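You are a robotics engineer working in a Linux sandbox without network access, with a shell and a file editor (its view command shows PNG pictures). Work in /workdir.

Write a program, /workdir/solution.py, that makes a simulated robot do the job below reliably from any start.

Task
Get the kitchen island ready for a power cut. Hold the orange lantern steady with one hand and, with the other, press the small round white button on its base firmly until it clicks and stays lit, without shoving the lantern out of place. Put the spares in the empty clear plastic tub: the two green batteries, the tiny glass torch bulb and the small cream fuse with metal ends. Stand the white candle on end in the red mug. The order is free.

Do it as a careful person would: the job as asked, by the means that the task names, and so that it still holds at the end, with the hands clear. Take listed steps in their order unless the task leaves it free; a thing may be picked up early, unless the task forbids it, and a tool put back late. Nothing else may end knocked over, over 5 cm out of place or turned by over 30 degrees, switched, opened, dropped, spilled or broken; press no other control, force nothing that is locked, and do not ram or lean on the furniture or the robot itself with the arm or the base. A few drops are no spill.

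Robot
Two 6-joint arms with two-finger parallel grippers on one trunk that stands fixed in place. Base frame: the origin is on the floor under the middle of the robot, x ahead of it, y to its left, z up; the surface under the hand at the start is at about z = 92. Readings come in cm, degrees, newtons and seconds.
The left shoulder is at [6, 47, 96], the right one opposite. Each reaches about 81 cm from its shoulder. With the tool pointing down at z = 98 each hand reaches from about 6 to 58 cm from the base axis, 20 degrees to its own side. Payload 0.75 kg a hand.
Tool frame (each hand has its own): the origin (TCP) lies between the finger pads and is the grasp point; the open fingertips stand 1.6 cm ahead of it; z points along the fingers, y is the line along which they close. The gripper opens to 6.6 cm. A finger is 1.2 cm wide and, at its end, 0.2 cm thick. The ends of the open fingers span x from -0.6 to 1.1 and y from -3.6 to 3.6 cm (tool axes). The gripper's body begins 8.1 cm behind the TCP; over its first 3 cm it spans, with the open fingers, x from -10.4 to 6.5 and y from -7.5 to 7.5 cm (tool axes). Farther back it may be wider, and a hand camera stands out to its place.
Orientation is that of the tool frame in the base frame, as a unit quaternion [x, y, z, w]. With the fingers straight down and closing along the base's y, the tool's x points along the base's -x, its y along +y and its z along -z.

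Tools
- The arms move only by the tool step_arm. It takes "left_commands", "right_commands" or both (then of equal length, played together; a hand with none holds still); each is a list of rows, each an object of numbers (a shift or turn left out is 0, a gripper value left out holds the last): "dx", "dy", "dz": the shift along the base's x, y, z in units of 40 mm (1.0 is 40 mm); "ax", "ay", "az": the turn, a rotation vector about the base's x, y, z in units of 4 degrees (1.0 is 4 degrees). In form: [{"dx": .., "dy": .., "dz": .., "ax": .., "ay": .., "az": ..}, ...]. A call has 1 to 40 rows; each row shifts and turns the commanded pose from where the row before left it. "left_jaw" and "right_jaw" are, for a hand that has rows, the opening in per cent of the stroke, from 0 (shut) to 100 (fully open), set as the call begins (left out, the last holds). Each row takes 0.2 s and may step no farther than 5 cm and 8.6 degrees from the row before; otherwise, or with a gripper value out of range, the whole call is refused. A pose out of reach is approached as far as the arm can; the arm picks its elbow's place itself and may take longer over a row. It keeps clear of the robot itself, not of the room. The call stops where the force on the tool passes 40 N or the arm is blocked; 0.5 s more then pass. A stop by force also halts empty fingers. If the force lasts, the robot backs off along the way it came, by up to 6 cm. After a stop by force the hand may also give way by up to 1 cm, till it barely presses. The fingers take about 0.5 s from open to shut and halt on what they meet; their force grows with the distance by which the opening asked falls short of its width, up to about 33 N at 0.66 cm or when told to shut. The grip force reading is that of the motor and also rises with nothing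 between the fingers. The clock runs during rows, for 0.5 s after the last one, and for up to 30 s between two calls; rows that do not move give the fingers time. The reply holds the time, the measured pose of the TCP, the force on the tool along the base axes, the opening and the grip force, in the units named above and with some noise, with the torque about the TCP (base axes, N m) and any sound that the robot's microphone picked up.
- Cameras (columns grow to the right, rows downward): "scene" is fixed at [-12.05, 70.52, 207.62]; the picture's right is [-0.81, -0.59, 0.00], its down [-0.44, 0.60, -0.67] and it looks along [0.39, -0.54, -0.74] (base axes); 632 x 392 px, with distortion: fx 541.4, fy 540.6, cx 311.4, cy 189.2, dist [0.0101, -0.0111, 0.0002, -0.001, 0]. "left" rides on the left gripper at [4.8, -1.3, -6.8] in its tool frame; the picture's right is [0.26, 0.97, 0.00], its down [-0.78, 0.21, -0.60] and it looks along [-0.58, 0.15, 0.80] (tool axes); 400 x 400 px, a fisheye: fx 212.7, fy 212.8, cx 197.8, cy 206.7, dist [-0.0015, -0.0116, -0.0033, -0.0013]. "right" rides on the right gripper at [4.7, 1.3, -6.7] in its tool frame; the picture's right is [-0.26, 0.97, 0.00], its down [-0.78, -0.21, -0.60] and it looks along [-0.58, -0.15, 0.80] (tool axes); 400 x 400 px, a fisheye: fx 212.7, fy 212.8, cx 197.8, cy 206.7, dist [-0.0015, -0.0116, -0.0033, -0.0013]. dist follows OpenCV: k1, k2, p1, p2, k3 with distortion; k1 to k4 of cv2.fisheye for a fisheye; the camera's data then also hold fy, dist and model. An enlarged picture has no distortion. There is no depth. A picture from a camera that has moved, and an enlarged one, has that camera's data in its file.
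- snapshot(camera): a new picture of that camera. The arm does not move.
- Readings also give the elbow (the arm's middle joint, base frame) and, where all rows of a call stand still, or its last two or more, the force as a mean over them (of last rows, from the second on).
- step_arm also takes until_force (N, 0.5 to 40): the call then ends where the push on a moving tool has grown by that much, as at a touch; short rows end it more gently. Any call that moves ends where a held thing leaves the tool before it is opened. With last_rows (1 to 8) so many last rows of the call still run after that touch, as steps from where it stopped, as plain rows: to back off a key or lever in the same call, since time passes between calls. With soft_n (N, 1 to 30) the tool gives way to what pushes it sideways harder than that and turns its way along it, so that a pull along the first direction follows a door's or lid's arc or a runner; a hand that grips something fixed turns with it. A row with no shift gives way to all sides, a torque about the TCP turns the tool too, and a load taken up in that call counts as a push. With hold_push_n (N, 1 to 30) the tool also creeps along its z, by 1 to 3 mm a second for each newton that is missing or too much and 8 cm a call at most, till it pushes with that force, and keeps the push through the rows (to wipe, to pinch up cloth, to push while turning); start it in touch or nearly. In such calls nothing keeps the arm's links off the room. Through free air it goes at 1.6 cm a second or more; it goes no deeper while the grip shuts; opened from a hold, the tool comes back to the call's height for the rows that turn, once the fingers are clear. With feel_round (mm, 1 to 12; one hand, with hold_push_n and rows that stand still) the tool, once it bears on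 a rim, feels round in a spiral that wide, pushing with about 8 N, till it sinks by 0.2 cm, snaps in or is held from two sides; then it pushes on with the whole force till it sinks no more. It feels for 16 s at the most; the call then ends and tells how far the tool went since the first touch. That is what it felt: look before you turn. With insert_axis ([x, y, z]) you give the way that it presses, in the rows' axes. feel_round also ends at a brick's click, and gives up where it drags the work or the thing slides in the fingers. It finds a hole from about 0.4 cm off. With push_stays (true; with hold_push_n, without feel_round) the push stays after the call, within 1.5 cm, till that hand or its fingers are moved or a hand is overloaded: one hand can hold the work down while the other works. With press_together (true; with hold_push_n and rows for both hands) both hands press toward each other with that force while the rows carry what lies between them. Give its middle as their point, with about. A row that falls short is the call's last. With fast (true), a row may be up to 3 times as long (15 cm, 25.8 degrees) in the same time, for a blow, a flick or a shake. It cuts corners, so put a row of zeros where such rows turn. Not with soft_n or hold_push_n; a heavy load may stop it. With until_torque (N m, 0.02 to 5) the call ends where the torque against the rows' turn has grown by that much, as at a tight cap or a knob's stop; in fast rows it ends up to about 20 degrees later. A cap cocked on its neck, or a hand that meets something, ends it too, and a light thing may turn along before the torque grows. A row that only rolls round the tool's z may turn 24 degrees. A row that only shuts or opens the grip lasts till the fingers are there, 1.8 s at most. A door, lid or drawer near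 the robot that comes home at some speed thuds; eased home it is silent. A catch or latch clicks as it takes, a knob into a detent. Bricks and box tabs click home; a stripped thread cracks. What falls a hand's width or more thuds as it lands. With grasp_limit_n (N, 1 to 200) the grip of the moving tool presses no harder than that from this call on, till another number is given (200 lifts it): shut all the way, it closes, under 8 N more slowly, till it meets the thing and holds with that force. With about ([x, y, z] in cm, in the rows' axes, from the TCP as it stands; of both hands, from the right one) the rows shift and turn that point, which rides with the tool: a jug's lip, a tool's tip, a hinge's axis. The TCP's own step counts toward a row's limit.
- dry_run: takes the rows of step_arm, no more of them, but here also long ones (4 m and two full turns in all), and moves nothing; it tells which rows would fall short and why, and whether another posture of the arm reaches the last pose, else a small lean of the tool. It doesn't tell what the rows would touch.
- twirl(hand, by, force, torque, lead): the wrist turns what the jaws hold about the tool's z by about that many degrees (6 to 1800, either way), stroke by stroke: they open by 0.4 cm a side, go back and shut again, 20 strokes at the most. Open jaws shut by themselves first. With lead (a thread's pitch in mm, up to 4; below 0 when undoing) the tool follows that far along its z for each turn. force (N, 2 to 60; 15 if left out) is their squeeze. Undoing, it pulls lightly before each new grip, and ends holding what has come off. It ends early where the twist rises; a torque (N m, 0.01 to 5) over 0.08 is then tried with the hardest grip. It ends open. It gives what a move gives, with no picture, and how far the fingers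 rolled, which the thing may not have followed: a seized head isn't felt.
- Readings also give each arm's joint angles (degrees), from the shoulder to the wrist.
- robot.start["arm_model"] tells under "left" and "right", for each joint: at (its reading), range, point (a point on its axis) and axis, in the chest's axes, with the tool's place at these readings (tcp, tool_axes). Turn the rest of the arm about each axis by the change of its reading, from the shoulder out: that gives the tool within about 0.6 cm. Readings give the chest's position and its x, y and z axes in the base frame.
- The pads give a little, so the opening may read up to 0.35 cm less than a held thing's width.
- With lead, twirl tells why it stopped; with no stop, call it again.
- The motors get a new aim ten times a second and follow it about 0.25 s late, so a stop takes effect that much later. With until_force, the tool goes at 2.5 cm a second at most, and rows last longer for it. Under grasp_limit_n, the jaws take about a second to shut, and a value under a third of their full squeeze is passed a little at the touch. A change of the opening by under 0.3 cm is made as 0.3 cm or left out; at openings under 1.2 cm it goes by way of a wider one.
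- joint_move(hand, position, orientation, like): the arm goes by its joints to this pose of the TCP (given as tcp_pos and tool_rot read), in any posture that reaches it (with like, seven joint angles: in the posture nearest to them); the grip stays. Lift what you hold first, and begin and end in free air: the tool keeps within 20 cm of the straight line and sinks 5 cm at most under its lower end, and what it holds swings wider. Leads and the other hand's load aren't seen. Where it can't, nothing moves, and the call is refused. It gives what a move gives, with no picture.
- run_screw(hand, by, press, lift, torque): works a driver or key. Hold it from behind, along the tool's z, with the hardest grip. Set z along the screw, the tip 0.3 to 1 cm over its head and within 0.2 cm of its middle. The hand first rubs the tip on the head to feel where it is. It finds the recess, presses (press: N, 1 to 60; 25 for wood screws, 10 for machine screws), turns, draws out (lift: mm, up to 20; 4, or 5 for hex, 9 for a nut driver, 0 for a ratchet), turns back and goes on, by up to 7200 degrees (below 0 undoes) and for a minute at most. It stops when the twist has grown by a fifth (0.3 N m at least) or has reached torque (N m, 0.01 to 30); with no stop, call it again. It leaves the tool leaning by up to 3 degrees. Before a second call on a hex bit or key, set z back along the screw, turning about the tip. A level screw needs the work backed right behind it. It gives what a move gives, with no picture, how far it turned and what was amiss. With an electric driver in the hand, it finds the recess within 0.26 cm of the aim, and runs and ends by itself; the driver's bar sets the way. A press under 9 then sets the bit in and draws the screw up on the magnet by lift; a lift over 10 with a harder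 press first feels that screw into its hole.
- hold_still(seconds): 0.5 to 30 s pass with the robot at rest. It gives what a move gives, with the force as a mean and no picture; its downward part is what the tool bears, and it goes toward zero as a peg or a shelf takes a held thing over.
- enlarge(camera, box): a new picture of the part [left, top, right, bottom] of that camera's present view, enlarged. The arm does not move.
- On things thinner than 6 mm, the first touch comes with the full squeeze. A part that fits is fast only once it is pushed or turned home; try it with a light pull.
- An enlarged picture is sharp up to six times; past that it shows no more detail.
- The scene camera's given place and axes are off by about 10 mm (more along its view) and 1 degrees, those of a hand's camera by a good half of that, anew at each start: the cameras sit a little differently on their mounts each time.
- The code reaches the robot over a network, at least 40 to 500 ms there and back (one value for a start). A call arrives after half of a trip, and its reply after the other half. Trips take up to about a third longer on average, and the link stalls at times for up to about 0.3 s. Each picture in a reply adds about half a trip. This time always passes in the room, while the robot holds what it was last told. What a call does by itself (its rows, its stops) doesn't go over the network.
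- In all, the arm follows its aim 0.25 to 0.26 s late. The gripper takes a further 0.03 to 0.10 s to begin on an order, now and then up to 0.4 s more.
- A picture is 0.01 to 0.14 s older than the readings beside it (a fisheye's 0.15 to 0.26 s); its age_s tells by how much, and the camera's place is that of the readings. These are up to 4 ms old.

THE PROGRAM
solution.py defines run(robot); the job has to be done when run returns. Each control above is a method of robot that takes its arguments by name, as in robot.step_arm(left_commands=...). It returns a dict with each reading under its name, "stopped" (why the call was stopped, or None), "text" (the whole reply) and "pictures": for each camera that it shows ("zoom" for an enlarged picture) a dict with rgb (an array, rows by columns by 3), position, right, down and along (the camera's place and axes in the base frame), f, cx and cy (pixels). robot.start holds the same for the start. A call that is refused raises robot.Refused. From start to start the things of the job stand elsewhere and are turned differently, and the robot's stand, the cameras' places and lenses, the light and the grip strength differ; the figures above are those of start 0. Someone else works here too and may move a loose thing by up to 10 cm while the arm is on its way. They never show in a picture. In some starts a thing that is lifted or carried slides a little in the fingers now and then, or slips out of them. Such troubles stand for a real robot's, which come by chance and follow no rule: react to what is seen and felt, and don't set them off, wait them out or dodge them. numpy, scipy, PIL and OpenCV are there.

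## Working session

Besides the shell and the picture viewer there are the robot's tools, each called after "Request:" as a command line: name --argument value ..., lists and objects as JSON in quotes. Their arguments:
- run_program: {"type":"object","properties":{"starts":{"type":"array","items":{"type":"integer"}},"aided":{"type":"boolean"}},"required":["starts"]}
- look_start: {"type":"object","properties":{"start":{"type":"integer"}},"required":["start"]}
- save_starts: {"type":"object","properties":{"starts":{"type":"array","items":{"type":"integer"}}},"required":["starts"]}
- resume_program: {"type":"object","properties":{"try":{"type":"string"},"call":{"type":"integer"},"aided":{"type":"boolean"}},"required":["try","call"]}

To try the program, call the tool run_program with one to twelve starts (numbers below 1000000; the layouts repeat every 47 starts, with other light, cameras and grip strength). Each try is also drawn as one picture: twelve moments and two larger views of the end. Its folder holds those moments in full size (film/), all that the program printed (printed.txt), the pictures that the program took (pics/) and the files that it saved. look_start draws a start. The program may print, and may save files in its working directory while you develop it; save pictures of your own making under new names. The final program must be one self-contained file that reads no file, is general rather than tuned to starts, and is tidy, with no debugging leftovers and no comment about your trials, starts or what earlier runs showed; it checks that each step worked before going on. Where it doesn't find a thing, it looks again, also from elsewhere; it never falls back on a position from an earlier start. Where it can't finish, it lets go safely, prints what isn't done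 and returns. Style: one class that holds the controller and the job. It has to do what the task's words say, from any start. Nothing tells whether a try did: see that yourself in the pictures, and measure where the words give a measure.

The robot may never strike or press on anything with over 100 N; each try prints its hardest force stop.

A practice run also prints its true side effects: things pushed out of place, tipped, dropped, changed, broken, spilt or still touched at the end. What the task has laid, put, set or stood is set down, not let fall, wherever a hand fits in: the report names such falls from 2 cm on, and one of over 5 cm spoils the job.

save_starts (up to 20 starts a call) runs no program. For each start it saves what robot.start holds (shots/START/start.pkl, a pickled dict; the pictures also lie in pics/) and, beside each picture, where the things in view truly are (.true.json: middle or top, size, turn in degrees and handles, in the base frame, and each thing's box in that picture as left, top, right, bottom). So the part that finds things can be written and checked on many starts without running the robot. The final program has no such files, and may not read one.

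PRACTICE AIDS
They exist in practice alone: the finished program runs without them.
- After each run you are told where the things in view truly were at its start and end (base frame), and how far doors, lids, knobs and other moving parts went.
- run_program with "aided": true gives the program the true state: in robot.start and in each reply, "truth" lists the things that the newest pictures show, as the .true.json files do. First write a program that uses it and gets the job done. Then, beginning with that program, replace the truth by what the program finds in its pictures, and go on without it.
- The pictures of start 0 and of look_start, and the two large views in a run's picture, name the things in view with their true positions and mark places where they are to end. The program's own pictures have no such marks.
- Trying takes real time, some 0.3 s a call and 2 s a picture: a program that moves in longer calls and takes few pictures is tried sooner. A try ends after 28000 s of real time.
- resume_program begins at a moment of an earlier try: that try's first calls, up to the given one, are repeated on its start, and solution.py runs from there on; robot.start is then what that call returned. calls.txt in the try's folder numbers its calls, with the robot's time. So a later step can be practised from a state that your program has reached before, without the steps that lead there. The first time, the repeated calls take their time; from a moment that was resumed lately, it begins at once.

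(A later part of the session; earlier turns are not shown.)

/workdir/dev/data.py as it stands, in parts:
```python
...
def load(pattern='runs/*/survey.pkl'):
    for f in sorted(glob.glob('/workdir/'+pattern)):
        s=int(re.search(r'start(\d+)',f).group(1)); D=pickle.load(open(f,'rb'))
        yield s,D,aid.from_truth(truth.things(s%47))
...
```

```bash
cd /workdir; cat src/50_see.py src/60_track.py
```

```text
    # -- seeing

    def mask_arms(self, view, own=None):
        """Marks the robot's arms as hiding the room, then takes the view's colour balance."""
        for arm in self.arms:
            q = self.joints(arm)
            load = arm.held.spheres if arm.held else np.zeros((0, 4))
            centres, radii = arm_spheres(arm, q, arm.opening, load)
            if arm is own:
                tcp, tool = self.pose(arm)
                for side in (-1, 1):
                    paint(view.seen, project(view, tcp + finger_outline(side, arm.opening) @ tool.T), 0)
                first = len(radii) - len(load)
                centres, radii = np.vstack([centres[:8], centres[first:]]), np.r_[radii[:8], radii[first:]]
            for centre, radius in zip(centres, radii + 0.6 * (arm is not own)):
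                if unit(centre - view.position) @ view.axes[:, 2] > 0.3:
                    paint(view.seen, project(view, ring(centre, centre - view.position, 1.15 * radius, 12)), 0)
        if view.model == "fisheye":
            rows, cols = np.indices(view.seen.shape)
            off_centre = np.hypot(cols - view.centre[0], rows - view.centre[1])
            view.seen[(off_centre > view.focal[0]) | (rows > view.centre[1] + 0.58 * view.focal[1])] = 0
        view.seen = grow(view.seen, -2)
        view.white = worktop_colour(view)
        return view

    def scene_picture(self, picture):
        return moved(make_view(picture), self.scene_error)

    def scene_view(self, points, detail=0.09):
        """One view of some points, joined from enlargements that resolve detail cm."""
        whole = self.scene_picture(self.robot.start["pictures"]["scene"])
        size = np.array(whole.rgb.shape[1::-1])
        zoom = np.clip(np.median(length(points - whole.position)) / whole.focal[0] / detail, 1.2, 5.8)
        pixels = np.clip(project(whole, points.reshape(-1, 3)), 0, size - 1)
        pixels = pixels[((pixels > 0) & (pixels < size - 1)).all(1)]
        if not len(pixels):
            return None
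        tile, low, high = size / zoom, pixels.min(0) - 2, pixels.max(0) + 2
        tiles = []
        for top in spaced(low[1], high[1], tile[1]):
            row = pixels[(pixels[:, 1] >= top) & (pixels[:, 1] <= top + tile[1]), 0]
            for left in spaced(row.min() - 2, row.max() + 2, tile[0]) if len(row) else ():
                corner = np.clip([left, top], 0, size - tile)
                box = np.round(np.r_[corner, corner + tile]).astype(int).tolist()
                tiles.append(self.scene_picture(self.call("enlarge", camera="scene", box=box)["pictures"]["zoom"]))
        return self.mask_arms(tiles[0] if len(tiles) == 1 else mosaic(tiles, whole))

    def hand_picture(self, arm, picture):
        """A hand camera's picture, placed where the camera is thought to be."""
        view = make_view(picture)
        view.read_axes, read_tool = view.axes, view.axes @ arm.lens_axes.T
        view.motors = self.read_joints(arm, (view.position - read_tool @ arm.lens, read_tool))
        tcp, tool = self.pose(arm, view.motors + arm.offsets)
        view.position, view.axes = tcp + tool @ (arm.lens + arm.lens_error), tool @ arm.lens_axes
        view.arm, view.points = arm, None
        return self.mask_arms(view, arm)

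    def magnified(self, view, point, radius):
        """An enlargement round a point of the view that a hand camera has just taken."""
        half = np.clip(radius * view.focal[0] / length(point - view.position), 34, 150)
        middle = np.clip(project(view, point), half, view.rgb.shape[0] - half)
        box = np.round(np.r_[middle - half, middle + half]).astype(int).tolist()
        zoom = make_view(self.call("enlarge", camera=view.arm.name, box=box)["pictures"]["zoom"])
        zoom.position, zoom.axes = view.position, view.axes @ view.read_axes.T @ zoom.axes
        return self.mask_arms(zoom, view.arm)

    def tool_of(self, view):
        """The tool's pose, from the pose of its camera."""
        tool = view.axes @ view.arm.lens_axes.T
        return view.position - tool @ (view.arm.lens + view.arm.lens_error), tool

    def learn_pose(self, view):
        """Refits an arm's joint offsets to all its registered views, and keeps what the newest leaves over."""
        arm = view.arm
        arm.fixes.append((view.motors, *self.tool_of(view)))
        motors, tcps, tools = (np.array(part) for part in zip(*arm.fixes))

        def misfit(offsets):
            tcp, tool = forward(arm, motors + offsets)
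            return np.hstack([tcps - tcp, turn_between(tool, tools)])

        arm.offsets = least_squares(lambda x: np.r_[(misfit(x) / POSE_SPREAD).ravel(), x / JOINT_SPREAD],
                                    arm.offsets, loss="soft_l1").x
        arm.slip = misfit(arm.offsets)[-1]

    def extend_chart(self, view):
        """Adds what a view shows of the grain where the chart has none yet."""
        found = grain(view)
        if found is not None:
            window, points, _, pattern, _ = found
            slope = 2.2 if view.model is None else 1.2
            steep = length((points - view.position)[..., :2]) < slope * (view.position[2] - TOP)
            blank = (self.chart[window] == 0) & (points[..., 0] > self.edge + 0.6)
            self.chart[window] = np.where(blank & steep, pattern, self.chart[window])

    def glance(self, arm):
        return self.hand_picture(arm, self.call("snapshot", camera=arm.name)["pictures"][arm.name])

    def snap(self, arm):
        """Takes a hand picture and, where the chart allows, corrects the hand's pose by it."""
        view = self.glance(arm)
        fixed = register(self.chart, view, 1.0 if len(arm.fixes) > 2 else 2.5)
        if fixed is None:
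            return view
        self.learn_pose(fixed)
        if fixed.position[2] > TOP + 14:
            self.extend_chart(fixed)
        return fixed

    def vantage(self, arm, point, distance, toward=-UP, slant=30, without=()):
        """A posture from which the hand camera sees a point well, looking roughly along toward, or None."""
        count = 2500
        rays = unit(toward + self.random.normal(0, np.radians(slant) / 1.5, (count, 3)))
        beside_fingers = unit(arm.lens_axes @ [0, -0.42, 1])
        tools = frame(rays, self.random.normal(size=(count, 3))) @ frame(beside_fingers, [0, 1.0, 0]).T
        lenses = point - rays * distance * self.random.uniform(0.9, 1.25, (count, 1))
        q, ease = self.postures(arm, lenses - tools @ arm.lens, tools)
        cost = length(rays - toward) * 60 / slant + effort(self.joints(arm), q) + 0.1 * np.maximum(12 - ease, 0)
        sights = np.linspace(point - 2.5 * rays, lenses, 25, axis=1)
        order = np.argsort(cost)
        order = order[((ease > 2) & (clearance(sights, 0, self.standing(without)) > 0.7))[order]][:700]
        order = order[self.gap(arm, q[order], self.solids(arm)) > 3] if len(order) else order
        return q[order[0]] if len(order) else None

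    def look_at(self, arm, point, distance, **options):
        """Brings a hand camera to see a point and takes a picture, or gives None."""
        for _ in range(2):
            posture = self.vantage(arm, point, distance, **options)
            path = None if posture is None else self.route(arm, posture)
            if path is not None:
                self.travel(arm, posture, path)
                return self.snap(arm)
        return None

    # -- the first survey

    def survey(self):
        """Charts the worktop, calibrates the cameras and finds the things."""
        glimpses = [self.hand_picture(arm, self.robot.start["pictures"][arm.name]) for arm in self.arms]
        for arm in self.arms:
            folded = self.rest_posture(arm)
            self.drive(arm, [np.r_[self.joints(arm)[0], folded[1:]], folded])
        scene = self.scene_view(plane_grid(WORK_LOW, (WORK_HIGH - WORK_LOW).astype(int) // 2 + 1, cell=2))
        self.edge = front_edge(scene)
        self.extend_chart(scene)
        self.things = list(filter(None, [self.detect("lantern", [scene])]))
        views = [register(self.chart, view, 3.0) for view in glimpses]
        for arm, glimpse, first in zip(self.arms, glimpses, views[:]):
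            if first is not None:
                self.learn_pose(first)
            own = [glimpse]
            for inward, aside in ((18, 42), (17, 22), (9, 6)):
                spot = at_height([self.edge + inward, aside * np.sign(arm.shoulder[1])], 0)
                own.append(self.look_at(arm, spot, 30))
            self.calibrate_friction(arm)
            self.park(arm)
            own = [view for view in own if view is not None]
            self.calibrate_lens(arm, own)
            views += own[1:]
        self.take_stock(self.calibrate_scene(scene, [view for view in views if view and view.points is not None]))

    def calibrate_lens(self, arm, views):
        """Finds where the hand camera truly sits on its hand."""
        for _ in range(3):
            error = camera_offset([posed(view, arm.lens, arm.lens_axes) for view in views], arm.opening)
            if error is not None:
                arm.lens_error = error
                return
            spot = at_height([self.edge + 8, arm.shoulder[1] * self.random.uniform(0.7, 1.1)], 0)
            views = list(filter(None, views + [self.look_at(arm, spot, 18)]))
        raise Setback(f"the {arm.name} camera does not show the fingertips")

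    def calibrate_scene(self, scene, views):
        """Fits the scene camera's pose to the hand views, redraws the chart and gives all views anew."""
        picks = [np.linspace(0, len(view.points) - 1, 40).astype(int) for view in views]

        def placed(values):
            camera, result = moved(scene, values[:6]), []
            for i, view in enumerate(views):
                arm, first = view.arm, 6 + 6 * (view.arm is self.arms[1])
                tcp, tool = forward(arm, view.motors + values[first:first + 6])
                rays = (view.points[picks[i]] - scene.position) @ scene.axes @ camera.axes.T
                lens = posed(view, tcp + tool @ (arm.lens + arm.lens_error), tool @ arm.lens_axes)
                result.append((moved(lens, values[18 + 6 * i:24 + 6 * i]),
                               camera.position + rays * (TOP - camera.position[2]) / rays[:, 2:]))
            return result

        spread = np.r_[np.ones(6), JOINT_SPREAD, JOINT_SPREAD, np.tile(POSE_SPREAD, len(views))]

        def misfit(values):
            errors = [project(view, points) - view.pixels[pick] for (view, points), pick in zip(placed(values), picks)]
            return np.r_[np.ravel(errors) / 0.7, values / spread]

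        start = np.r_[np.zeros(6), self.arms[0].offsets, self.arms[1].offsets, np.zeros(6 * len(views))]
        values = least_squares(misfit, start, method="lm", x_scale=spread, max_nfev=12 * len(start)).x
        self.scene_error = values[:6]
        scene, views = moved(scene, values[:6]), [view for view, _ in placed(values)]
        self.chart[:], self.edge = 0, front_edge(scene)
        for arm in self.arms:
            arm.fixes = []
        for view in [scene] + views:
            self.extend_chart(view)
        for view in views:
            self.learn_pose(view)
        return [scene] + views

    # -- keeping track of the things

    def known(self, kind):
        """The first thing of a kind that is known and not yet where it belongs, or None."""
        return next((thing for thing in self.things if thing.kind.endswith(kind) and not thing.home), None)

    def missing(self, kind):
        """Whether a thing of a kind is neither known to stand somewhere nor in a hand."""
        things = self.things + [arm.held.thing for arm in self.arms if arm.held]
        return sum(thing.kind.endswith(kind) for thing in things) < (2 if kind == "battery" else 1)

    def contents(self, kind):
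        """The things that have been put in the tub or the mug."""
        return [thing for thing in self.things if thing.home and container_for(thing) == kind]

    def unhidden(self, views, without=(), point=None):
        """Views in which the known things, or those in front of a point, count as unseen."""
        return [hiding(view, [thing for thing in self.besides(without) if point is None or thing.kind == "battery"
                              or length(thing.centre - view.position) < length(point - view.position) + 3])
                for view in views]

    def detect(self, kind, views, point=None, reach=13.0, without=(), enough=None):
        """Finds a thing of a kind, besides the known ones, near a point or anywhere. Gives None if there is none."""
        deepest = self.edge + FREE_DEPTH + (0 if kind == "tub" else 5)      # the glasses at the back look like a tub
        low, high = np.array([self.edge - 1, WORK_LOW[1]]), np.array([deepest, WORK_HIGH[1]])
        if point is not None:
            low, high = np.maximum(low, point[:2] - reach), np.minimum(high, point[:2] + reach)
        taken = [cylinder(*on(thing, part[:2]), part[2])
                 for thing in self.besides(without) for part in SHAPES[thing.kind]]
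        if not views or (high - low).min() < 1:
            return None
        views = self.unhidden(views, without)
        thing = likeliest(kind, views, low, high, lambda at: clearance(at[..., None, :], 0, taken) > 0.4, self.random)
        if thing is None or thing.score < (enough or ENOUGH[kind]):
            return None
        if kind == "lantern" and facing_evidence(thing, views) < 0:
            thing.yaw = wrap(thing.yaw + 180)
        return thing

    def sight(self, kind, views, point, **options):
        """Like detect, but finds a battery whether it stands or lies."""
        shapes = ("battery", "lying battery") if kind.endswith("battery") else (kind,)
        found = [self.detect(shape, views, point, **options) for shape in shapes]
        views = self.unhidden(views, options.get("without", ()))
        return max(filter(None, found), default=None,
                   key=lambda thing: agreement(thing, views) + 0.1 * (thing.kind == "battery"))

    def take_stock(self, views):
        """Finds all things in the views of the survey."""
        self.things = []
        for kind in ("lantern", "mug", "battery", "battery", "tub", "candle", "fuse", "bulb"):
            self.things += filter(None, [self.detect(kind, views)])

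    def review(self, view=None):
        """Notes where a tall thing has been moved to, by a view or a new one of the scene camera."""
        view = view or self.mask_arms(self.scene_picture(self.call("snapshot", camera="scene")["pictures"]["scene"]))
        for thing in self.things:
            if thing.kind in ("lantern", "mug", "battery") and not thing.home:
                if settle(thing, [view], 0.5, self.random).score < 0.6 * ENOUGH[thing.kind]:
                    found = self.detect(thing.kind, [view], thing.centre, without=[thing])
                    if found and found.score > 1.25 * ENOUGH[thing.kind] and length(found.centre - thing.centre) > 2.5:
                        thing.centre, thing.yaw = found.centre, found.yaw

    def search(self, kind):
        """Looks for a thing that is missing: where it was last seen, and then ever more widely."""
        last, views = self.last_seen.get(kind), []
        spots = [] if last is None else [last] * 2
        spots += [at_height([self.edge + self.random.uniform(8, 22), y], 0) for y in (20, -5, 42, -30, -50, 8, -18, 30)]
        for count, spot in enumerate(spots):
            near = last if count < 2 else None
            for arm in sorted(self.arms, key=lambda arm: length(arm.shoulder - spot))[:1 + (count == 1)]:
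                self.park(self.other(arm))
                toward = unit(spot - arm.shoulder + self.random.normal(0, 25, 3) - 90 * UP)
                views += filter(None, [self.look_at(arm, spot, 27, toward=toward)])
            if count in (0, 2):
                self.park(arm)
                corner, size = (WORK_LOW, WORK_HIGH - WORK_LOW) if near is None else (near[:2] - 13, np.full(2, 26))
                views += filter(None, [self.scene_view(plane_grid(corner, size.astype(int) // 2 + 1, cell=2))])
            thing = self.sight(kind, views, near)
            if thing:
                thing.credit = 2 * (last is not None and length(thing.centre - last) < 1.5)
                for content in self.contents(kind):
                    content.centre = content.centre + thing.centre - last
                self.things.append(thing)
                return
        self.vain_searches.append(kind)

    def obtain(self, kind):
        """A thing of a kind that is yet to be dealt with. It is searched for if none is known."""
        if not self.known(kind) and self.vain_searches.count(kind) < 3:
            self.search(kind)
        if not self.known(kind):
            raise Setback(f"no {kind} is to be seen")
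        return self.known(kind)

    def find_obstacles(self):
        """Searches for the missing ones of the things that a hand could knock against."""
        for kind in TALL:
            while self.missing(kind) and kind not in self.vain_searches:
                self.search(kind)

    def forget(self, thing):
        self.things, self.last_seen[thing.kind.split()[-1]] = self.besides([thing]), thing.centre

    def confirm(self, thing, views):
        """Corrects a thing's pose by close views. It is a setback if they do not show it there."""
        inside = self.contents("tub") if thing.kind == "tub" else []
        views = self.unhidden(filter(None, views), [thing] + inside, thing.centre)
        found = settle(thing, views, 0.7, self.random, both_ends=len(views) > 1)
        if found.score > 0.8 * ENOUGH[thing.kind] and length(found.centre - thing.centre) < 2.5:
            thing.centre, thing.yaw = found.centre, found.yaw
        elif thing.credit:
            thing.credit -= 1
        else:
            self.forget(thing)
            raise Setback(f"the {thing.kind} does not show where it was")

    def overview(self, thing):
        """An enlargement of a thing from the scene camera."""
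        reach, height = size_of(thing.kind)[1] + 3, max(part[3][2] for part in LOOKS[thing.kind]) + 2
        corners = [[x, y, z] for x in (-reach, reach) for y in (-reach, reach) for z in (0, height)]
        return self.scene_view(thing.centre + corners, detail=0.13)

    def look_at_end(self, candle, side):
        """A view of one end of the candle from somewhere above, and an enlargement of that end."""
        tip = on(candle, [8 * side, 0, 1.05])
        arm = min(self.arms, key=lambda arm: length(arm.shoulder - tip))
        self.park(self.other(arm))
        view = self.look_at(arm, tip, 15, toward=unit(self.random.normal(-UP, 0.2)), slant=20, without=[candle])
        if view is None:
            raise Setback("the candle's end cannot be seen")
        self.confirm(candle, [view])
        return view, self.magnified(view, on(candle, [8 * side, 0, 1.05]), 2.8)

    def find_wick(self, candle):
        """Looks at both ends of the candle until the wick shows, and makes the candle's x axis point to it."""
        clarity = np.zeros(2)
        for _ in range(4):
            views, ends = zip(*[self.look_at_end(candle, side) for side in (1, -1)])
            self.confirm(candle, views)
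            clarity += [wick_contrast(end, on(candle, [8 * side, 0, 1.05]), side * heading(candle.yaw))
                        for end, side in zip(ends, (1, -1))]
            if clarity.max() > 0.08 + 2 * clarity.min():
                break
        candle.yaw = wrap(candle.yaw + 180 * (clarity[1] > clarity[0]))
```

```bash
cd /workdir; cat src/80_lantern.py src/90_main.py src/99_run.py; cat dev/trace_job.py dev/full.py; ls dev; ls runs | tail -30
```

```text
    # -- the lantern

    def plan_press(self, lantern, count=30000):
        """The cheapest way to hold the lantern, at some pose, with one hand and press its button with the other."""
        others = self.standing([self.known("lantern")]) + [MAST]
        body, plans = thing_solids(lantern), []
        for presser in self.arms:
            holder = self.other(presser)
            tcp, tool, cost = presses(lantern, self.random, count)
            way, reach = self.reach_costs(presser, tcp, tool, 5 * heading(lantern.yaw - 90), strength=6)
            solids = others + [eased(part, on(lantern, BUTTON)) for part in body]
            cost = self.with_gaps(presser, way, cost + reach, solids, 0, most=count // 6)
            best = cost.argmin()
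            if np.isfinite(cost[best]):
                presser_solids = [solid for q in way[[0, -1], best] for solid in arm_solids(presser, q)]
                holds = self.rate_grasps(holder, lantern, others + body + presser_solids,
                                         strength=3, count=count // 3 + 3000, lifting=False)
                if len(holds.cost):
                    hold = among(holds, holds.cost.argmin())
                    plans.append(SimpleNamespace(presser=presser, tool=tool[best], posture=way[-1, best],
                                                 grasp=hold, cost=cost[best] + hold.cost))
        return cheapest(plans)

    def plan_shift(self, lantern, goal):
        """The cheapest clear way for the lantern to a pose: the poses along it, where it may rest, and its lift.

        It needs no lift for a turn, which can take it a little way too.
        """
        solids = self.standing([lantern]) + [lambda p: p[..., 0] - self.edge + 8]
        shift, swing, plans = goal.centre - lantern.centre, wrap(goal.yaw - lantern.yaw), []
        for swing in (swing, swing - 360 * np.sign(swing))[:1 + (abs(swing) > 100)]:
            share = np.linspace(0, 1, int(max(length(shift), abs(swing) / 6)) + 2)
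            centres, yaws = lantern.centre + share[:, None] * shift, lantern.yaw + share * swing
            rooms = {lift: room_for("lantern", centres + 0.8 * lift * UP, about(2, yaws), solids) for lift in (0, 2, 7)}
            needed, slides = min(1.0, rooms[0][0] - 0.2, rooms[0][-1] - 0.2), length(shift) < 0.8 + abs(swing) / 40
            plans += [SimpleNamespace(centres=centres, yaws=yaws, rests=rooms[0] > needed, lift=lift,
                                      cost=abs(swing) / 90 + 0.8 * length(shift) + 1.5 * lift)
                      for lift in rooms if rooms[lift].min() > needed and (lift or slides)]
        return cheapest(plans)

    def pressing_pose(self, lantern):
        """The pose, as near to its own as may be, at which the lantern can be held and its button reached."""
        plan = self.plan_press(lantern)
        best, least = lantern, plan.cost - 5 + 3 * self.misses if plan else np.inf
        distances = np.r_[np.zeros(40), np.sort(self.random.uniform(1, 22, 1200))]
        yaws = np.r_[np.linspace(0, 360, 40, endpoint=False), self.random.uniform(0, 360, 1200)]
        shifts = distances[:, None] * heading(self.random.uniform(0, 360, len(yaws)))
        centres = (self.lantern_place or lantern).centre + shifts
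        reaches = np.array([length(centres + 10 * heading(yaws - 90) - arm.shoulder) for arm in self.arms])
        holds = np.array([length(centres - arm.shoulder) for arm in self.arms[::-1]])
        room = room_for("lantern", centres, about(2, yaws), self.standing([lantern]))
        likely = (room > 1) & (centres[:, 0] > self.edge + 6.5) & ((reaches < 76) & (holds < 74)).any(0)
        for i in np.flatnonzero(likely):
            if 0.8 * distances[i] + 3 > least:
                break
            goal = make_thing("lantern", centres[i], yaws[i])
            shift = self.plan_shift(lantern, goal)
            plan = shift and shift.cost + 2.5 < least and self.plan_press(goal, 2400)
            if plan and plan.cost + shift.cost + 1 < least:
                cost = plan.cost + shift.cost + self.toil(lantern, shift)
                best, least = (goal, cost) if cost < least else (best, least)
        return best

    def toil(self, lantern, shift):
        """What the strokes cost that take the lantern all along a way. It is infinite if the arms cannot do so."""
        first, total = 0, 0.0
        while first < len(shift.yaws) - 1:
            stroke = cheapest(self.plan_stroke(arm, lantern, shift, first) for arm in self.arms)
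            if stroke is None or total > 15:
                return np.inf
            first, total = stroke.last, total + 0.15 * stroke.cost * (stroke.last - first)
        return total

    def plan_stroke(self, arm, lantern, shift, first=0):
        """The grasp with which an arm takes the lantern farthest and most easily along its way, from a step on."""
        solids, count = self.solids(arm, [lantern]), len(shift.yaws)
        start = make_thing("lantern", shift.centres[first], shift.yaws[first])
        grasp = self.rate_grasps(arm, start, solids + thing_solids(start), count=2500)
        q, going = grasp.way[:, 0], np.arange(len(grasp.cost))
        strain, costs = np.zeros(len(going)), np.full((count, len(going)), np.inf)
        for step in range(first, count):
            facing = about(2, shift.yaws[step])
            tcp, tool = shift.centres[step] + grasp.tcp[going] @ facing.T, facing @ grasp.tool[going]
            lifted, down, away = (self.solve(arm, tcp + offset, tool, np.sign(q[:, 4]))
                                  for offset in (shift.lift * UP, 0, grasp.back[going] @ facing.T))
            able = (comfort(arm, lifted) > 0) & (lifted[:, 2] - arm.crook > 34) & (np.abs(lifted - q).max(1) < 25)
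            able[able] = self.gap(arm, lifted[able], solids, GRIPS["lantern"][1]) > 1.5
            strain[going] = np.maximum(strain[going], np.exp((62 + 25 * (shift.lift > 0) - lifted[:, 2]) / 12))
            if shift.rests[step] and step > first:
                ends = going[able & (np.minimum(comfort(arm, down), comfort(arm, away)) > 0)]
                costs[step, ends] = (5 + grasp.cost + 6 * grasp.tool[:, 2, 1] ** 2 + strain)[ends] / (step - first)
            q, going = lifted[able], going[able]
        costs[-1] *= 0.7
        if not np.isfinite(costs).any():
            return None
        last, best = np.unravel_index(costs.argmin(), costs.shape)
        return SimpleNamespace(arm=arm, grasp=among(grasp, best), last=last, cost=costs[last, best])

    def see_lantern(self):
        """Follows the lantern with the scene camera. Its score tells how well it shows."""
        lantern = self.obtain("lantern")
        view = self.overview(lantern)
        found = settle(settle(lantern, [view], 1.5, self.random), [view], 0.5, self.random)
        anew = self.detect("lantern", [view], lantern.centre, without=[lantern])
        if anew and anew.score > found.score + 0.07:
            found = anew
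        if found.score > ENOUGH["lantern"]:
            lantern.centre, lantern.yaw = found.centre, found.yaw
        lantern.score = found.score
        return lantern

    def take_handle(self, arm, lantern, grasp):
        """Grips the lantern's handle, and gives the lantern's pose as that hand sees it."""
        planned = lantern.centre
        self.approach(arm, lantern, grasp)
        if length(self.see_lantern().centre - planned) > 1.5:
            raise Setback("the lantern has been moved")
        seen = settle(lantern, [self.glance(arm)], 0.5, self.random, free_height=True)
        if max(lantern.score, 1.4 * seen.score) < ENOUGH["lantern"]:
            raise Setback("the lantern does not show where it was")
        if length(seen.centre - lantern.centre) > 1.3:
            seen = lantern
        self.lantern_place = self.lantern_place or make_thing("lantern", lantern.centre, lantern.yaw)
        self.close_in(arm, seen, grasp)
        self.grip(arm, lantern, grasp)
        return seen

    def move_lantern(self, goal, within):
        """Brings the lantern by its handle to within some cm of a pose, in as many strokes as it takes."""
        for strokes in range(8):
            lantern = self.see_lantern()
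            apart, askew = length(goal.centre - lantern.centre), abs(wrap(goal.yaw - lantern.yaw))
            if apart < within + 0.15 * strokes and askew < 10 + strokes:
                return lantern
            shift = self.plan_shift(lantern, goal)
            stroke = shift and cheapest(self.plan_stroke(arm, lantern, shift) for arm in self.arms)
            if stroke:
                self.stroke(lantern, shift, stroke)
            elif apart < 3:     # too far away to be lifted, it may yet be turned nearly where it stands
                goal = make_thing("lantern", 0.75 * goal.centre + 0.25 * lantern.centre, goal.yaw)
            else:
                raise Setback("there is no way to move the lantern")
        raise Setback("the lantern does not come to its place")

    def stroke(self, lantern, shift, stroke):
        """Takes up most of the lantern's weight, moves it some steps along its way and lets go of it."""
        arm, steps = stroke.arm, slice(stroke.last + 1)
        lever = about(2, self.take_handle(arm, lantern, stroke.grasp).yaw) @ stroke.grasp.tcp
        (tcp, tool), turns = self.pose(arm), about(2, shift.yaws[steps] - shift.yaws[0])
        tcps = tcp - lever + turns @ lever + shift.centres[steps] - shift.centres[0] + shift.lift * UP
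        self.bear(arm, RELIEF * UP, self.joints(arm))
        if shift.lift:
            self.glide(arm, tcps[0], tool, pace=0.4)
        path = self.solve(arm, tcps, turns @ tool, np.sign(self.joints(arm)[4]))
        self.drive(arm, path[1:], pace=0.4 if shift.lift else 0.9)
        if shift.lift:
            self.glide(arm, tcps[-1] + (1.2 - shift.lift) * UP, turns[-1] @ tool, within=0.3, pace=0.4)
        self.check_grip(arm)
        self.let_go_of_handle(arm)
        self.park(arm)

    def let_go_of_handle(self, arm):
        """Rests the lantern on the worktop where it is and takes the hand away."""
        grasp, (tcp, tool) = arm.held.grasp, self.pose(arm)
        rest = np.r_[tcp[:2], self.pose(arm, arm.held.posture)[0][2]]
        if tcp[2] > rest[2] + 0.3:
            self.drive(arm, self.line(arm, self.joints(arm), rest, tool), pace=0.4)
        self.bear(arm, np.zeros(3), self.joints(arm))
        tcp, tool = self.pose(arm)
        arm.way_out = tcp + tool @ grasp.tool.T @ grasp.back, tool
        self.release(arm, GRIPS["lantern"][1])
        self.withdraw(arm)

    def find_button(self, arm, lantern, tool):
        """Brings a shut hand close before the button, locating that from two views on the way."""
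        button, views = make_thing("button", lantern.centre, lantern.yaw), []
        inward = heading(lantern.yaw + 90)
        for back, spread in ((2.2, 0.9), (1.5, 0.5)):
            views.append(self.glance(arm))
            button = settle(button, views, spread, self.random, free_height=True)
            if button.score < ENOUGH["button"]:
                raise Setback("the button does not show")
            tcp = on(button, BUTTON) - touch_points(tool, inward)
            arm.way_out = tcp - 5 * inward, tool
            self.glide(arm, tcp - back * inward, tool, within=0.25)
        return tcp, inward

    def push_button(self, arm, tcp, inward):
        """Feeds a fingertip forward until the button clicks, presses it home and eases off again."""
        tool, holder = self.pose(arm)[1], self.other(arm)
        for back in (1.0, 0.5):
            self.drive(arm, self.line(arm, self.joints(arm), tcp - back * inward, tool), pace=0.5)
        pushed, gained, deepest, steps = 0.0, 1.0, 1.4, 30
        while steps and (self.clicked or pushed < 24):
            q, (here, facing) = self.joints(arm), self.pose(arm)
            depth = (here - tcp) @ inward
            aside = here - tcp - depth * inward
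            if length(aside) > 0.8 or depth > deepest:
                break
            step = self.solve(arm, here - 0.4 * aside + 0.2 * (gained > 0.06) * inward, facing, np.sign(q[4])) - q
            if gained <= 0.06:
                step, pushed = step + joint_torques(arm, q, 2 * inward) / STIFFNESS, pushed + 2
            if pushed > 10 and not self.clicked:
                self.bear(holder, holder.burden - 2 * UP, holder.held.posture)
            self.shift_aim(arm, arm.aim + step)
            gained, steps = (self.pose(arm)[0] - here) @ inward, steps - 1
            if self.clicked:
                deepest, steps = min(deepest, depth + gained + 0.3), min(steps, 4)
        self.shift_aim(arm, self.aim_for(arm, self.joints(arm)))

    def light_lantern(self):
        """Holds the lantern down by its handle and presses its button with the other hand."""
        if self.clicked:
            return
        lantern = self.move_lantern(self.pressing_pose(self.see_lantern()), within=1.6)
        plan = self.plan_press(lantern)
        if plan is None:
            raise Setback("the hands cannot reach both handle and button")
        presser, holder = plan.presser, self.other(plan.presser)
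        self.set_jaw(presser, 0)
        self.take_handle(holder, lantern, plan.grasp)
        self.misses += 1
        self.travel(presser, plan.posture)
        self.bear(holder, -12 * UP, holder.held.posture)
        self.push_button(presser, *self.find_button(presser, lantern, plan.tool))
        self.withdraw(presser)
        self.let_go_of_handle(holder)
        if not self.clicked:
            raise Setback("the button did not click")

    def restore_lantern(self):
        """Puts the lantern back as it stood, if it had to be turned or moved."""
        if self.lantern_place:
            self.move_lantern(self.lantern_place, within=1.0)

    # -- the job as a whole

    def recover(self):
        """Brings the hands clear of the things and the empty ones to rest, and looks for things that have moved."""
        self.call("hold_still", seconds=1.0)
        for arm in sorted(self.arms, key=lambda arm: arm.held is not None):
            self.check_grip(arm)
            if self.holds_lantern(arm):
                self.let_go_of_handle(arm)
            self.withdraw(arm)
        for arm in self.arms:
            self.park(arm)
        self.review()

    def attempt(self, step, *arguments, tries=7):
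        """Carries out a step, afresh after each setback, and tells whether it worked."""
        for _ in range(tries):
            try:
                if self.things:
                    self.recover()
                step(*arguments)
                return True
            except Exception as trouble:
                self.report(trouble)
        return False

    def report(self, trouble):
        print(f"Setback: {trouble}.")

    def run(self):
        """Does the whole job, comes back once to the steps that failed, and prints what is not done."""
        steps = {"put the fuse in the tub": (self.deliver, "fuse", "tub"),
                 "put the bulb in the tub": (self.deliver, "bulb", "tub"),
                 "put one battery in the tub": (self.deliver, "battery", "tub"),
                 "put the other battery in the tub": (self.deliver, "battery", "tub", 2),
                 "stand the candle in the mug": (self.deliver, "candle", "mug"),
                 "light the lantern": (self.light_lantern,)}
        undone = list(steps)
        if self.attempt(self.survey, tries=3):
            for name in 2 * undone:
                if name in undone and self.attempt(*steps[name]):
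                    undone.remove(name)
                elif name in undone and not self.attempt(self.unload):
                    break
            if not self.attempt(self.restore_lantern, tries=12):
                undone.append("put the lantern back as it stood")
            if not self.attempt(self.unload, tries=12):
                undone.append("clear the hands")
        print("Not done: " + "; ".join(undone) + "." if undone else "The job is done.")


def run(robot):
    PowerCutJob(robot).run()
"""Development only: a job that logs what it does, beside the truth where there is one."""
import sys,time,pickle; sys.path.insert(0,'/workdir/dev')
import job
from job import *
import harness, aid
def name(x):
    if isinstance(x,SimpleNamespace): return getattr(x,'kind',None) or getattr(x,'name','*')
    return x if isinstance(x,(str,int,float)) else '.'
def brief(t): return f'{t.kind}({t.centre[0]:.1f},{t.centre[1]:.1f},{t.centre[2]-TOP:.1f},{t.yaw:.0f})'
class Traced(PowerCutJob):
    depth=0; truth=[]; raw=[]
    def say(s,*a): print(f'{len(s.robot.log)-1:4d} {s.robot.t:6.0f}s'+' '*s.depth,*a)
    def call(s,control,**k):
        if s.robot.t>1500: raise harness.End('time cap')
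        r=super().call(control,**k)
        if r.get('truth') and r.get('pictures'): s.raw=r['truth']; s.truth=aid.from_truth(r['truth'])
        return r
    def force(s,arm): return np.array(s.reply.get(arm.name+'_mean force',s.reply[arm.name+'_ft_force']))
    def true(s,thing):
        T=[t for t in s.truth if t.kind==thing.kind.split()[-1]]
        if not T: return '-'
        t=min(T,key=lambda t:length(t.centre-thing.centre)); d=thing.centre-t.centre
        return f'err({d[0]:.1f},{d[1]:.1f},{wrap(thing.yaw-t.yaw):.0f}) z{t.z-TOP:.1f} t{t.tilt}'
    def confirm(s,thing,views,**k):
        b=brief(thing)
        try: super().confirm(thing,views,**k)
        finally: s.say('confirm',b,'->',brief(thing),f'{s.score:.2f}','reg' if getattr(views[0],'points',None) is not None else 'UNREG',s.true(thing))
    def take_stock(s,views):
        super().take_stock(views); s.truth=aid.from_truth(s.robot.start.get('truth',[]))
        s.say('stock',len(views),'views; edge',s.edge,'scene',s.scene_error)
        for t in s.things: s.say('  ',brief(t),f'{t.score:.2f}',s.true(t))
        for v in views: v.cues={}
        pickle.dump(dict(views=views,edge=s.edge,things=s.things),open('survey.pkl','wb'))
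    def set_jaw(s,arm,opening,*a):
        w=super().set_jaw(arm,opening,*a); p,R=s.pose(arm); s.say('jaw',arm.name,opening,'->',w,'F',s.reply[arm.name+'_finger_force'],'tip',p+R@TIP-TOP*UP,'z',R[:,2],'q',s.joints(arm).round(0)); return w
    def detect(s,kind,*a,**k):
        t=super().detect(kind,*a,**k)
        if s.depth>2 or s.robot.t>70: s.say('detect',kind,t and (brief(t),round(t.score,2),s.true(t)))
        return t
    def plan_place(s,arm,thing,grasp,target,**k):
        p=super().plan_place(arm,thing,grasp,target,**k)
        s.say('plan',arm.name,len(grasp.cost),'grasps ->',name(target),p and f'{p.cost:.1f} at {p.origin-TOP*UP} z {p.tool[:,2]} roll {p.grasp.tool[2,1]:.2f}'); return p
    def lower(s,arm,tcp,*a,**k):
        h=super().lower(arm,tcp,*a,**k); s.say('lowered',s.pose(arm)[0]-tcp,'width',s.width(arm)); return h
def wrapped(m):
    f=getattr(Traced,m)
    def g(s,*a,**k):
        s.say(m,*[name(x) for x in a]); s.depth+=1
        try: return f(s,*a,**k)
        finally: s.depth-=1
    setattr(Traced,m,g)
for m in 'deliver pick put take take_handle release find_wick check_delivery unload recover stroke light_lantern restore_lantern press hold'.split():
    if hasattr(Traced,m): wrapped(m)
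_settle=job.settle
def settle(*a,**k):
    t=_settle(*a,**k)
    if sys._getframe(1).f_code.co_name=='confirm': Traced.score=t.score
    return t
job.settle=settle
_w=job.wick_contrast
def wick(*a): c=_w(*a); print('      wick',round(float(c),3)); return c
job.wick_contrast=wick
def after(m,text):
    f=getattr(Traced,m)
    def g(s,*a,**k):
        r=f(s,*a,**k); t=text(s,r,*a)
        if t: s.say(m,t)
        return r
    setattr(Traced,m,g)
def lantern_truth(s):
    if 'truth' not in s.robot.start: return ''
    s.call('snapshot',camera='scene')
    return str([(t['centre'],t.get('yaw'),t.get('tilt')) for t in s.raw if 'wind-up' in t['name']]+[t['now'] for t in s.raw if 'switch' in t['name']])
after('pressing_pose',lambda s,r,L:brief(L)+' -> '+brief(r))
after('plan_press',lambda s,r,L,*a:None if a else r and f'{r.presser.name} {r.cost:.1f} push {heading(L.yaw+90)@r.tool} q {r.posture.round(0)} hold z {r.grasp.tool[:,2]} q {r.grasp.way[0].round(0)}' or 'none')
after('plan_stroke',lambda s,r,arm,L,sh,*a:not a and r and f'{arm.name} {r.last}/{len(sh.yaws)-1} lift {sh.lift} cost {r.cost:.1f} y_z {r.grasp.tool[2,1]:.2f}')
after('find_button',lambda s,r,arm,L,tool:f'{(r[0]+touch_points(tool,r[1])-on(L,BUTTON))@about(2,L.yaw)} '+lantern_truth(s))
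after('let_go_of_handle',lambda s,r,arm:lantern_truth(s))
after('bear',lambda s,r,arm,f,q:f'{f} moved {s.pose(arm)[0]-s.pose(arm,q)[0]} F {s.force(arm)} '+lantern_truth(s))
_pb=Traced.push_button
def push_button(s,arm,tcp,inward):
    R=about(2,bearing(inward)-90)
    def shift_aim(a,aim):
        r=PowerCutJob.shift_aim(s,a,aim); s.say('  push',(s.pose(a)[0]-tcp)@R,'F',(s.force(a)@R).round(0),'heard',r.get('heard'),lantern_truth(s) if s.clicked or r.get('heard') else ''); return r
    s.shift_aim=shift_aim
    try: _pb(s,arm,tcp,inward)
    finally: del s.shift_aim
Traced.push_button=push_button
_sl=Traced.let_go_of_handle
def let_go_of_handle(s,arm): s.say('before set down',lantern_truth(s),s.width(arm)); _sl(s,arm)
Traced.let_go_of_handle=let_go_of_handle
after('see_lantern',lambda s,r:brief(r)+f' {r.score:.2f} '+s.true(r))
after('take_handle',lambda s,r,*a:'seen '+brief(r)+f' {r.score:.2f} '+lantern_truth(s))
def report(s,trouble):
    import traceback
    s.say('SETBACK',trouble)
    if not isinstance(trouble,(Setback,s.robot.Refused)): traceback.print_exc(file=sys.stdout)
Traced.report=report
after('shows_inside',lambda s,r,t,c,v:f'{brief(t)} {r} '+s.true(t))
after('route',lambda s,r,arm,*a:'NONE' if r is None else len(r)>2 and f'{len(r)} legs')
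_cs=job.candle_shift
def candle_shift(*a): c=_cs(*a); print('      candle shift',c.round(1)); return c
job.candle_shift=candle_shift
import sys,shutil; sys.path.insert(0,'/workdir/dev')
import trace_job, harness
def run(robot):
    shutil.copy('/workdir/dev/job.py','job.py')
    harness.main(robot, lambda r: trace_job.Traced(r).run())
__pycache__
aid.py
aims.py
ba0.py
ba1.py
base.py
build.sh
calls.py
data.py
edges.pkl
edit.py
empty_eval.py
evalfind.py
exp_lantern1.py
exp_pairs.py
exp_swing.py
exp_turned.py
feas.py
feas2.py
feas3.py
feas4.py
feas5.py
final_v1.py
full.py
grip.py
harness.py
held.py
held_est.py
held_eval.py
heldshow.py
inside.py
inside_eval.py
inside_eval2.py
inside_eval3.py
inside_eval4.py
inside_eval5.py
job.py
lan.py
lant.py
lantern_only.py
lastpics.py
m.png
montage.py
o.txt
owed.py
phantom.py
pics.py
pp.py
press.py
reach.py
reg0.py
rel.py
replay.py
show.sh
showsurvey.py
stiff.py
tab.py
trace_job.py
truth.py
tubs.py
verdict.py
why.py
033_start8008
033_start9009
034_start11011
035_start1001
035_start11011
035_start8008
036_start11011
036_start300
037_start301
037_start302
037_start303
037_start304
037_start305
037_start306
037_start307
037_start308
038_start300
038_start302
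038_start307
038_start308
038_start310
038_start311
039_start300
039_start302
039_start308
039_start311
039_start312
039_start313
039_start314
039_start315
```

```bash
cd /workdir; cat dev/exp_pairs.py; cat dev/edit.py; cat dev/build.sh; python3 - <<'E'
import sys,glob,pickle; sys.path.insert(0,'dev')
import job
for f in sorted(glob.glob('runs/039_*/pairs.pkl')):
    C=pickle.load(open(f,'rb')); print(f,len(C),list(C[0].keys()))
print(vars(C[0]['views'][0]).keys())
E
```

```text
"""Practice only: pictures of the held candle at many angles, before and after small moves."""
import sys,shutil,copy,pickle; sys.path.insert(0,'/workdir/dev')
import trace_job, harness, job
from job import *
def bare(v): return v and SimpleNamespace(**{k:({} if k=='cues' else x) for k,x in vars(v).items() if k!='arm'})
def body(robot):
    s=trace_job.Traced(robot); s.attempt(s.survey); rnd=np.random.default_rng(int(1000*robot.start['left_tcp_pos'][0])); cases=[]
    s.attempt(lambda: s.pick(s.obtain('candle'),[s.obtain('mug')])); arm=next(a for a in s.arms if a.held)
    fan=np.vstack([np.c_[about(1,np.arange(-110,111,22))@[0,0,r],np.full(11,1.8)] for r in (4,8,12)])
    def keep(tag):
        sp,arm.held.spheres=arm.held.spheres,np.zeros((0,4)); q=s.joints(arm); vs=[bare(s.glance(arm))]; pose=s.pose(arm); raw=copy.deepcopy(s.raw)
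        for d in (2,4): s.drive(arm,[q-[d,0,0,0,0,0]]); vs.append(bare(s.glance(arm)))
        arm.held.spheres=sp
        cases.append(dict(n=len(s.robot.log)-1,kind='candle',tag=tag,views=vs,pose=pose,lens=arm.lens+arm.lens_error,lens_axes=arm.lens_axes,opening=arm.opening,
            tcp=arm.held.grasp.tcp,tool=arm.held.grasp.tool,raw=raw)); pickle.dump(cases,open('pairs.pkl','wb'))
    def go(pitch,flip):
        for _ in range(400):
            tool=about(2,rnd.uniform(-100,100))@about(1,-pitch)@DOWN@about(2,180*flip); tcp=np.array([rnd.uniform(35,58),arm.shoulder[1]+rnd.uniform(-8,14),TOP+rnd.uniform(23,29)])
            q,ease=s.postures(arm,tcp,tool)
            if ease>3 and s.gap(arm,q,s.solids(arm))>5 or ease>3 and s.gap(arm,q,s.solids(arm))>4.5:
                path=s.route(arm,q)
                if path: s.travel(arm,q,path); return True
    arm.held.spheres=fan
    g=arm.held.grasp; down_is_x=int(g.tool[0,0]>0)
    if go(rnd.uniform(65,95),rnd.integers(2)): keep('start')
    for k in range(5):
        if not go(rnd.uniform(0,70),rnd.integers(2)): continue
        s.set_jaw(arm,0,1); q=s.joints(arm); s.drive(arm,[q+[0,0,0,0,4,0],q-[0,0,0,0,4,0]]*2+[q],pace=6); s.call("hold_still",seconds=1); s.set_jaw(arm,0)
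        if s.width(arm)<1: break
        for flip in (0,1):
            if go(rnd.uniform(30,95),flip): keep('swung')
def run(robot):
    shutil.copy('/workdir/dev/job.py','job.py'); harness.main(robot,body)
def sub(f,a,b,n=1):
    f='/workdir/src/'+f; s=open(f).read(); assert s.count(a)>=1,(f,a[:70]); open(f,'w').write(s.replace(a,b) if n==0 else s.replace(a,b,n))
def between(f,a,b,new):
    f='/workdir/src/'+f; s=open(f).read(); i=s.index(a); j=s.index(b,i+1) if b else len(s); open(f,'w').write(s[:i]+new+s[j:])
#!/bin/bash
cat /workdir/src/[0-9]*.py > /workdir/dev/job.py && python3 -m py_compile /workdir/dev/job.py
runs/039_start300/pairs.pkl 11 ['n', 'kind', 'tag', 'views', 'pose', 'lens', 'lens_axes', 'opening', 'tcp', 'tool', 'raw']
runs/039_start302/pairs.pkl 11 ['n', 'kind', 'tag', 'views', 'pose', 'lens', 'lens_axes', 'opening', 'tcp', 'tool', 'raw']
runs/039_start308/pairs.pkl 11 ['n', 'kind', 'tag', 'views', 'pose', 'lens', 'lens_axes', 'opening', 'tcp', 'tool', 'raw']
runs/039_start311/pairs.pkl 11 ['n', 'kind', 'tag', 'views', 'pose', 'lens', 'lens_axes', 'opening', 'tcp', 'tool', 'raw']
runs/039_start312/pairs.pkl 11 ['n', 'kind', 'tag', 'views', 'pose', 'lens', 'lens_axes', 'opening', 'tcp', 'tool', 'raw']
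runs/039_start313/pairs.pkl 11 ['n', 'kind', 'tag', 'views', 'pose', 'lens', 'lens_axes', 'opening', 'tcp', 'tool', 'raw']
runs/039_start314/pairs.pkl 11 ['n', 'kind', 'tag', 'views', 'pose', 'lens', 'lens_axes', 'opening', 'tcp', 'tool', 'raw']
runs/039_start315/pairs.pkl 11 ['n', 'kind', 'tag', 'views', 'pose', 'lens', 'lens_axes', 'opening', 'tcp', 'tool', 'raw']
dict_keys(['rgb', 'seen', 'cues', 'white', 'position', 'axes', 'focal', 'centre', 'model', 'dist', 'read_axes', 'motors', 'points'])
```

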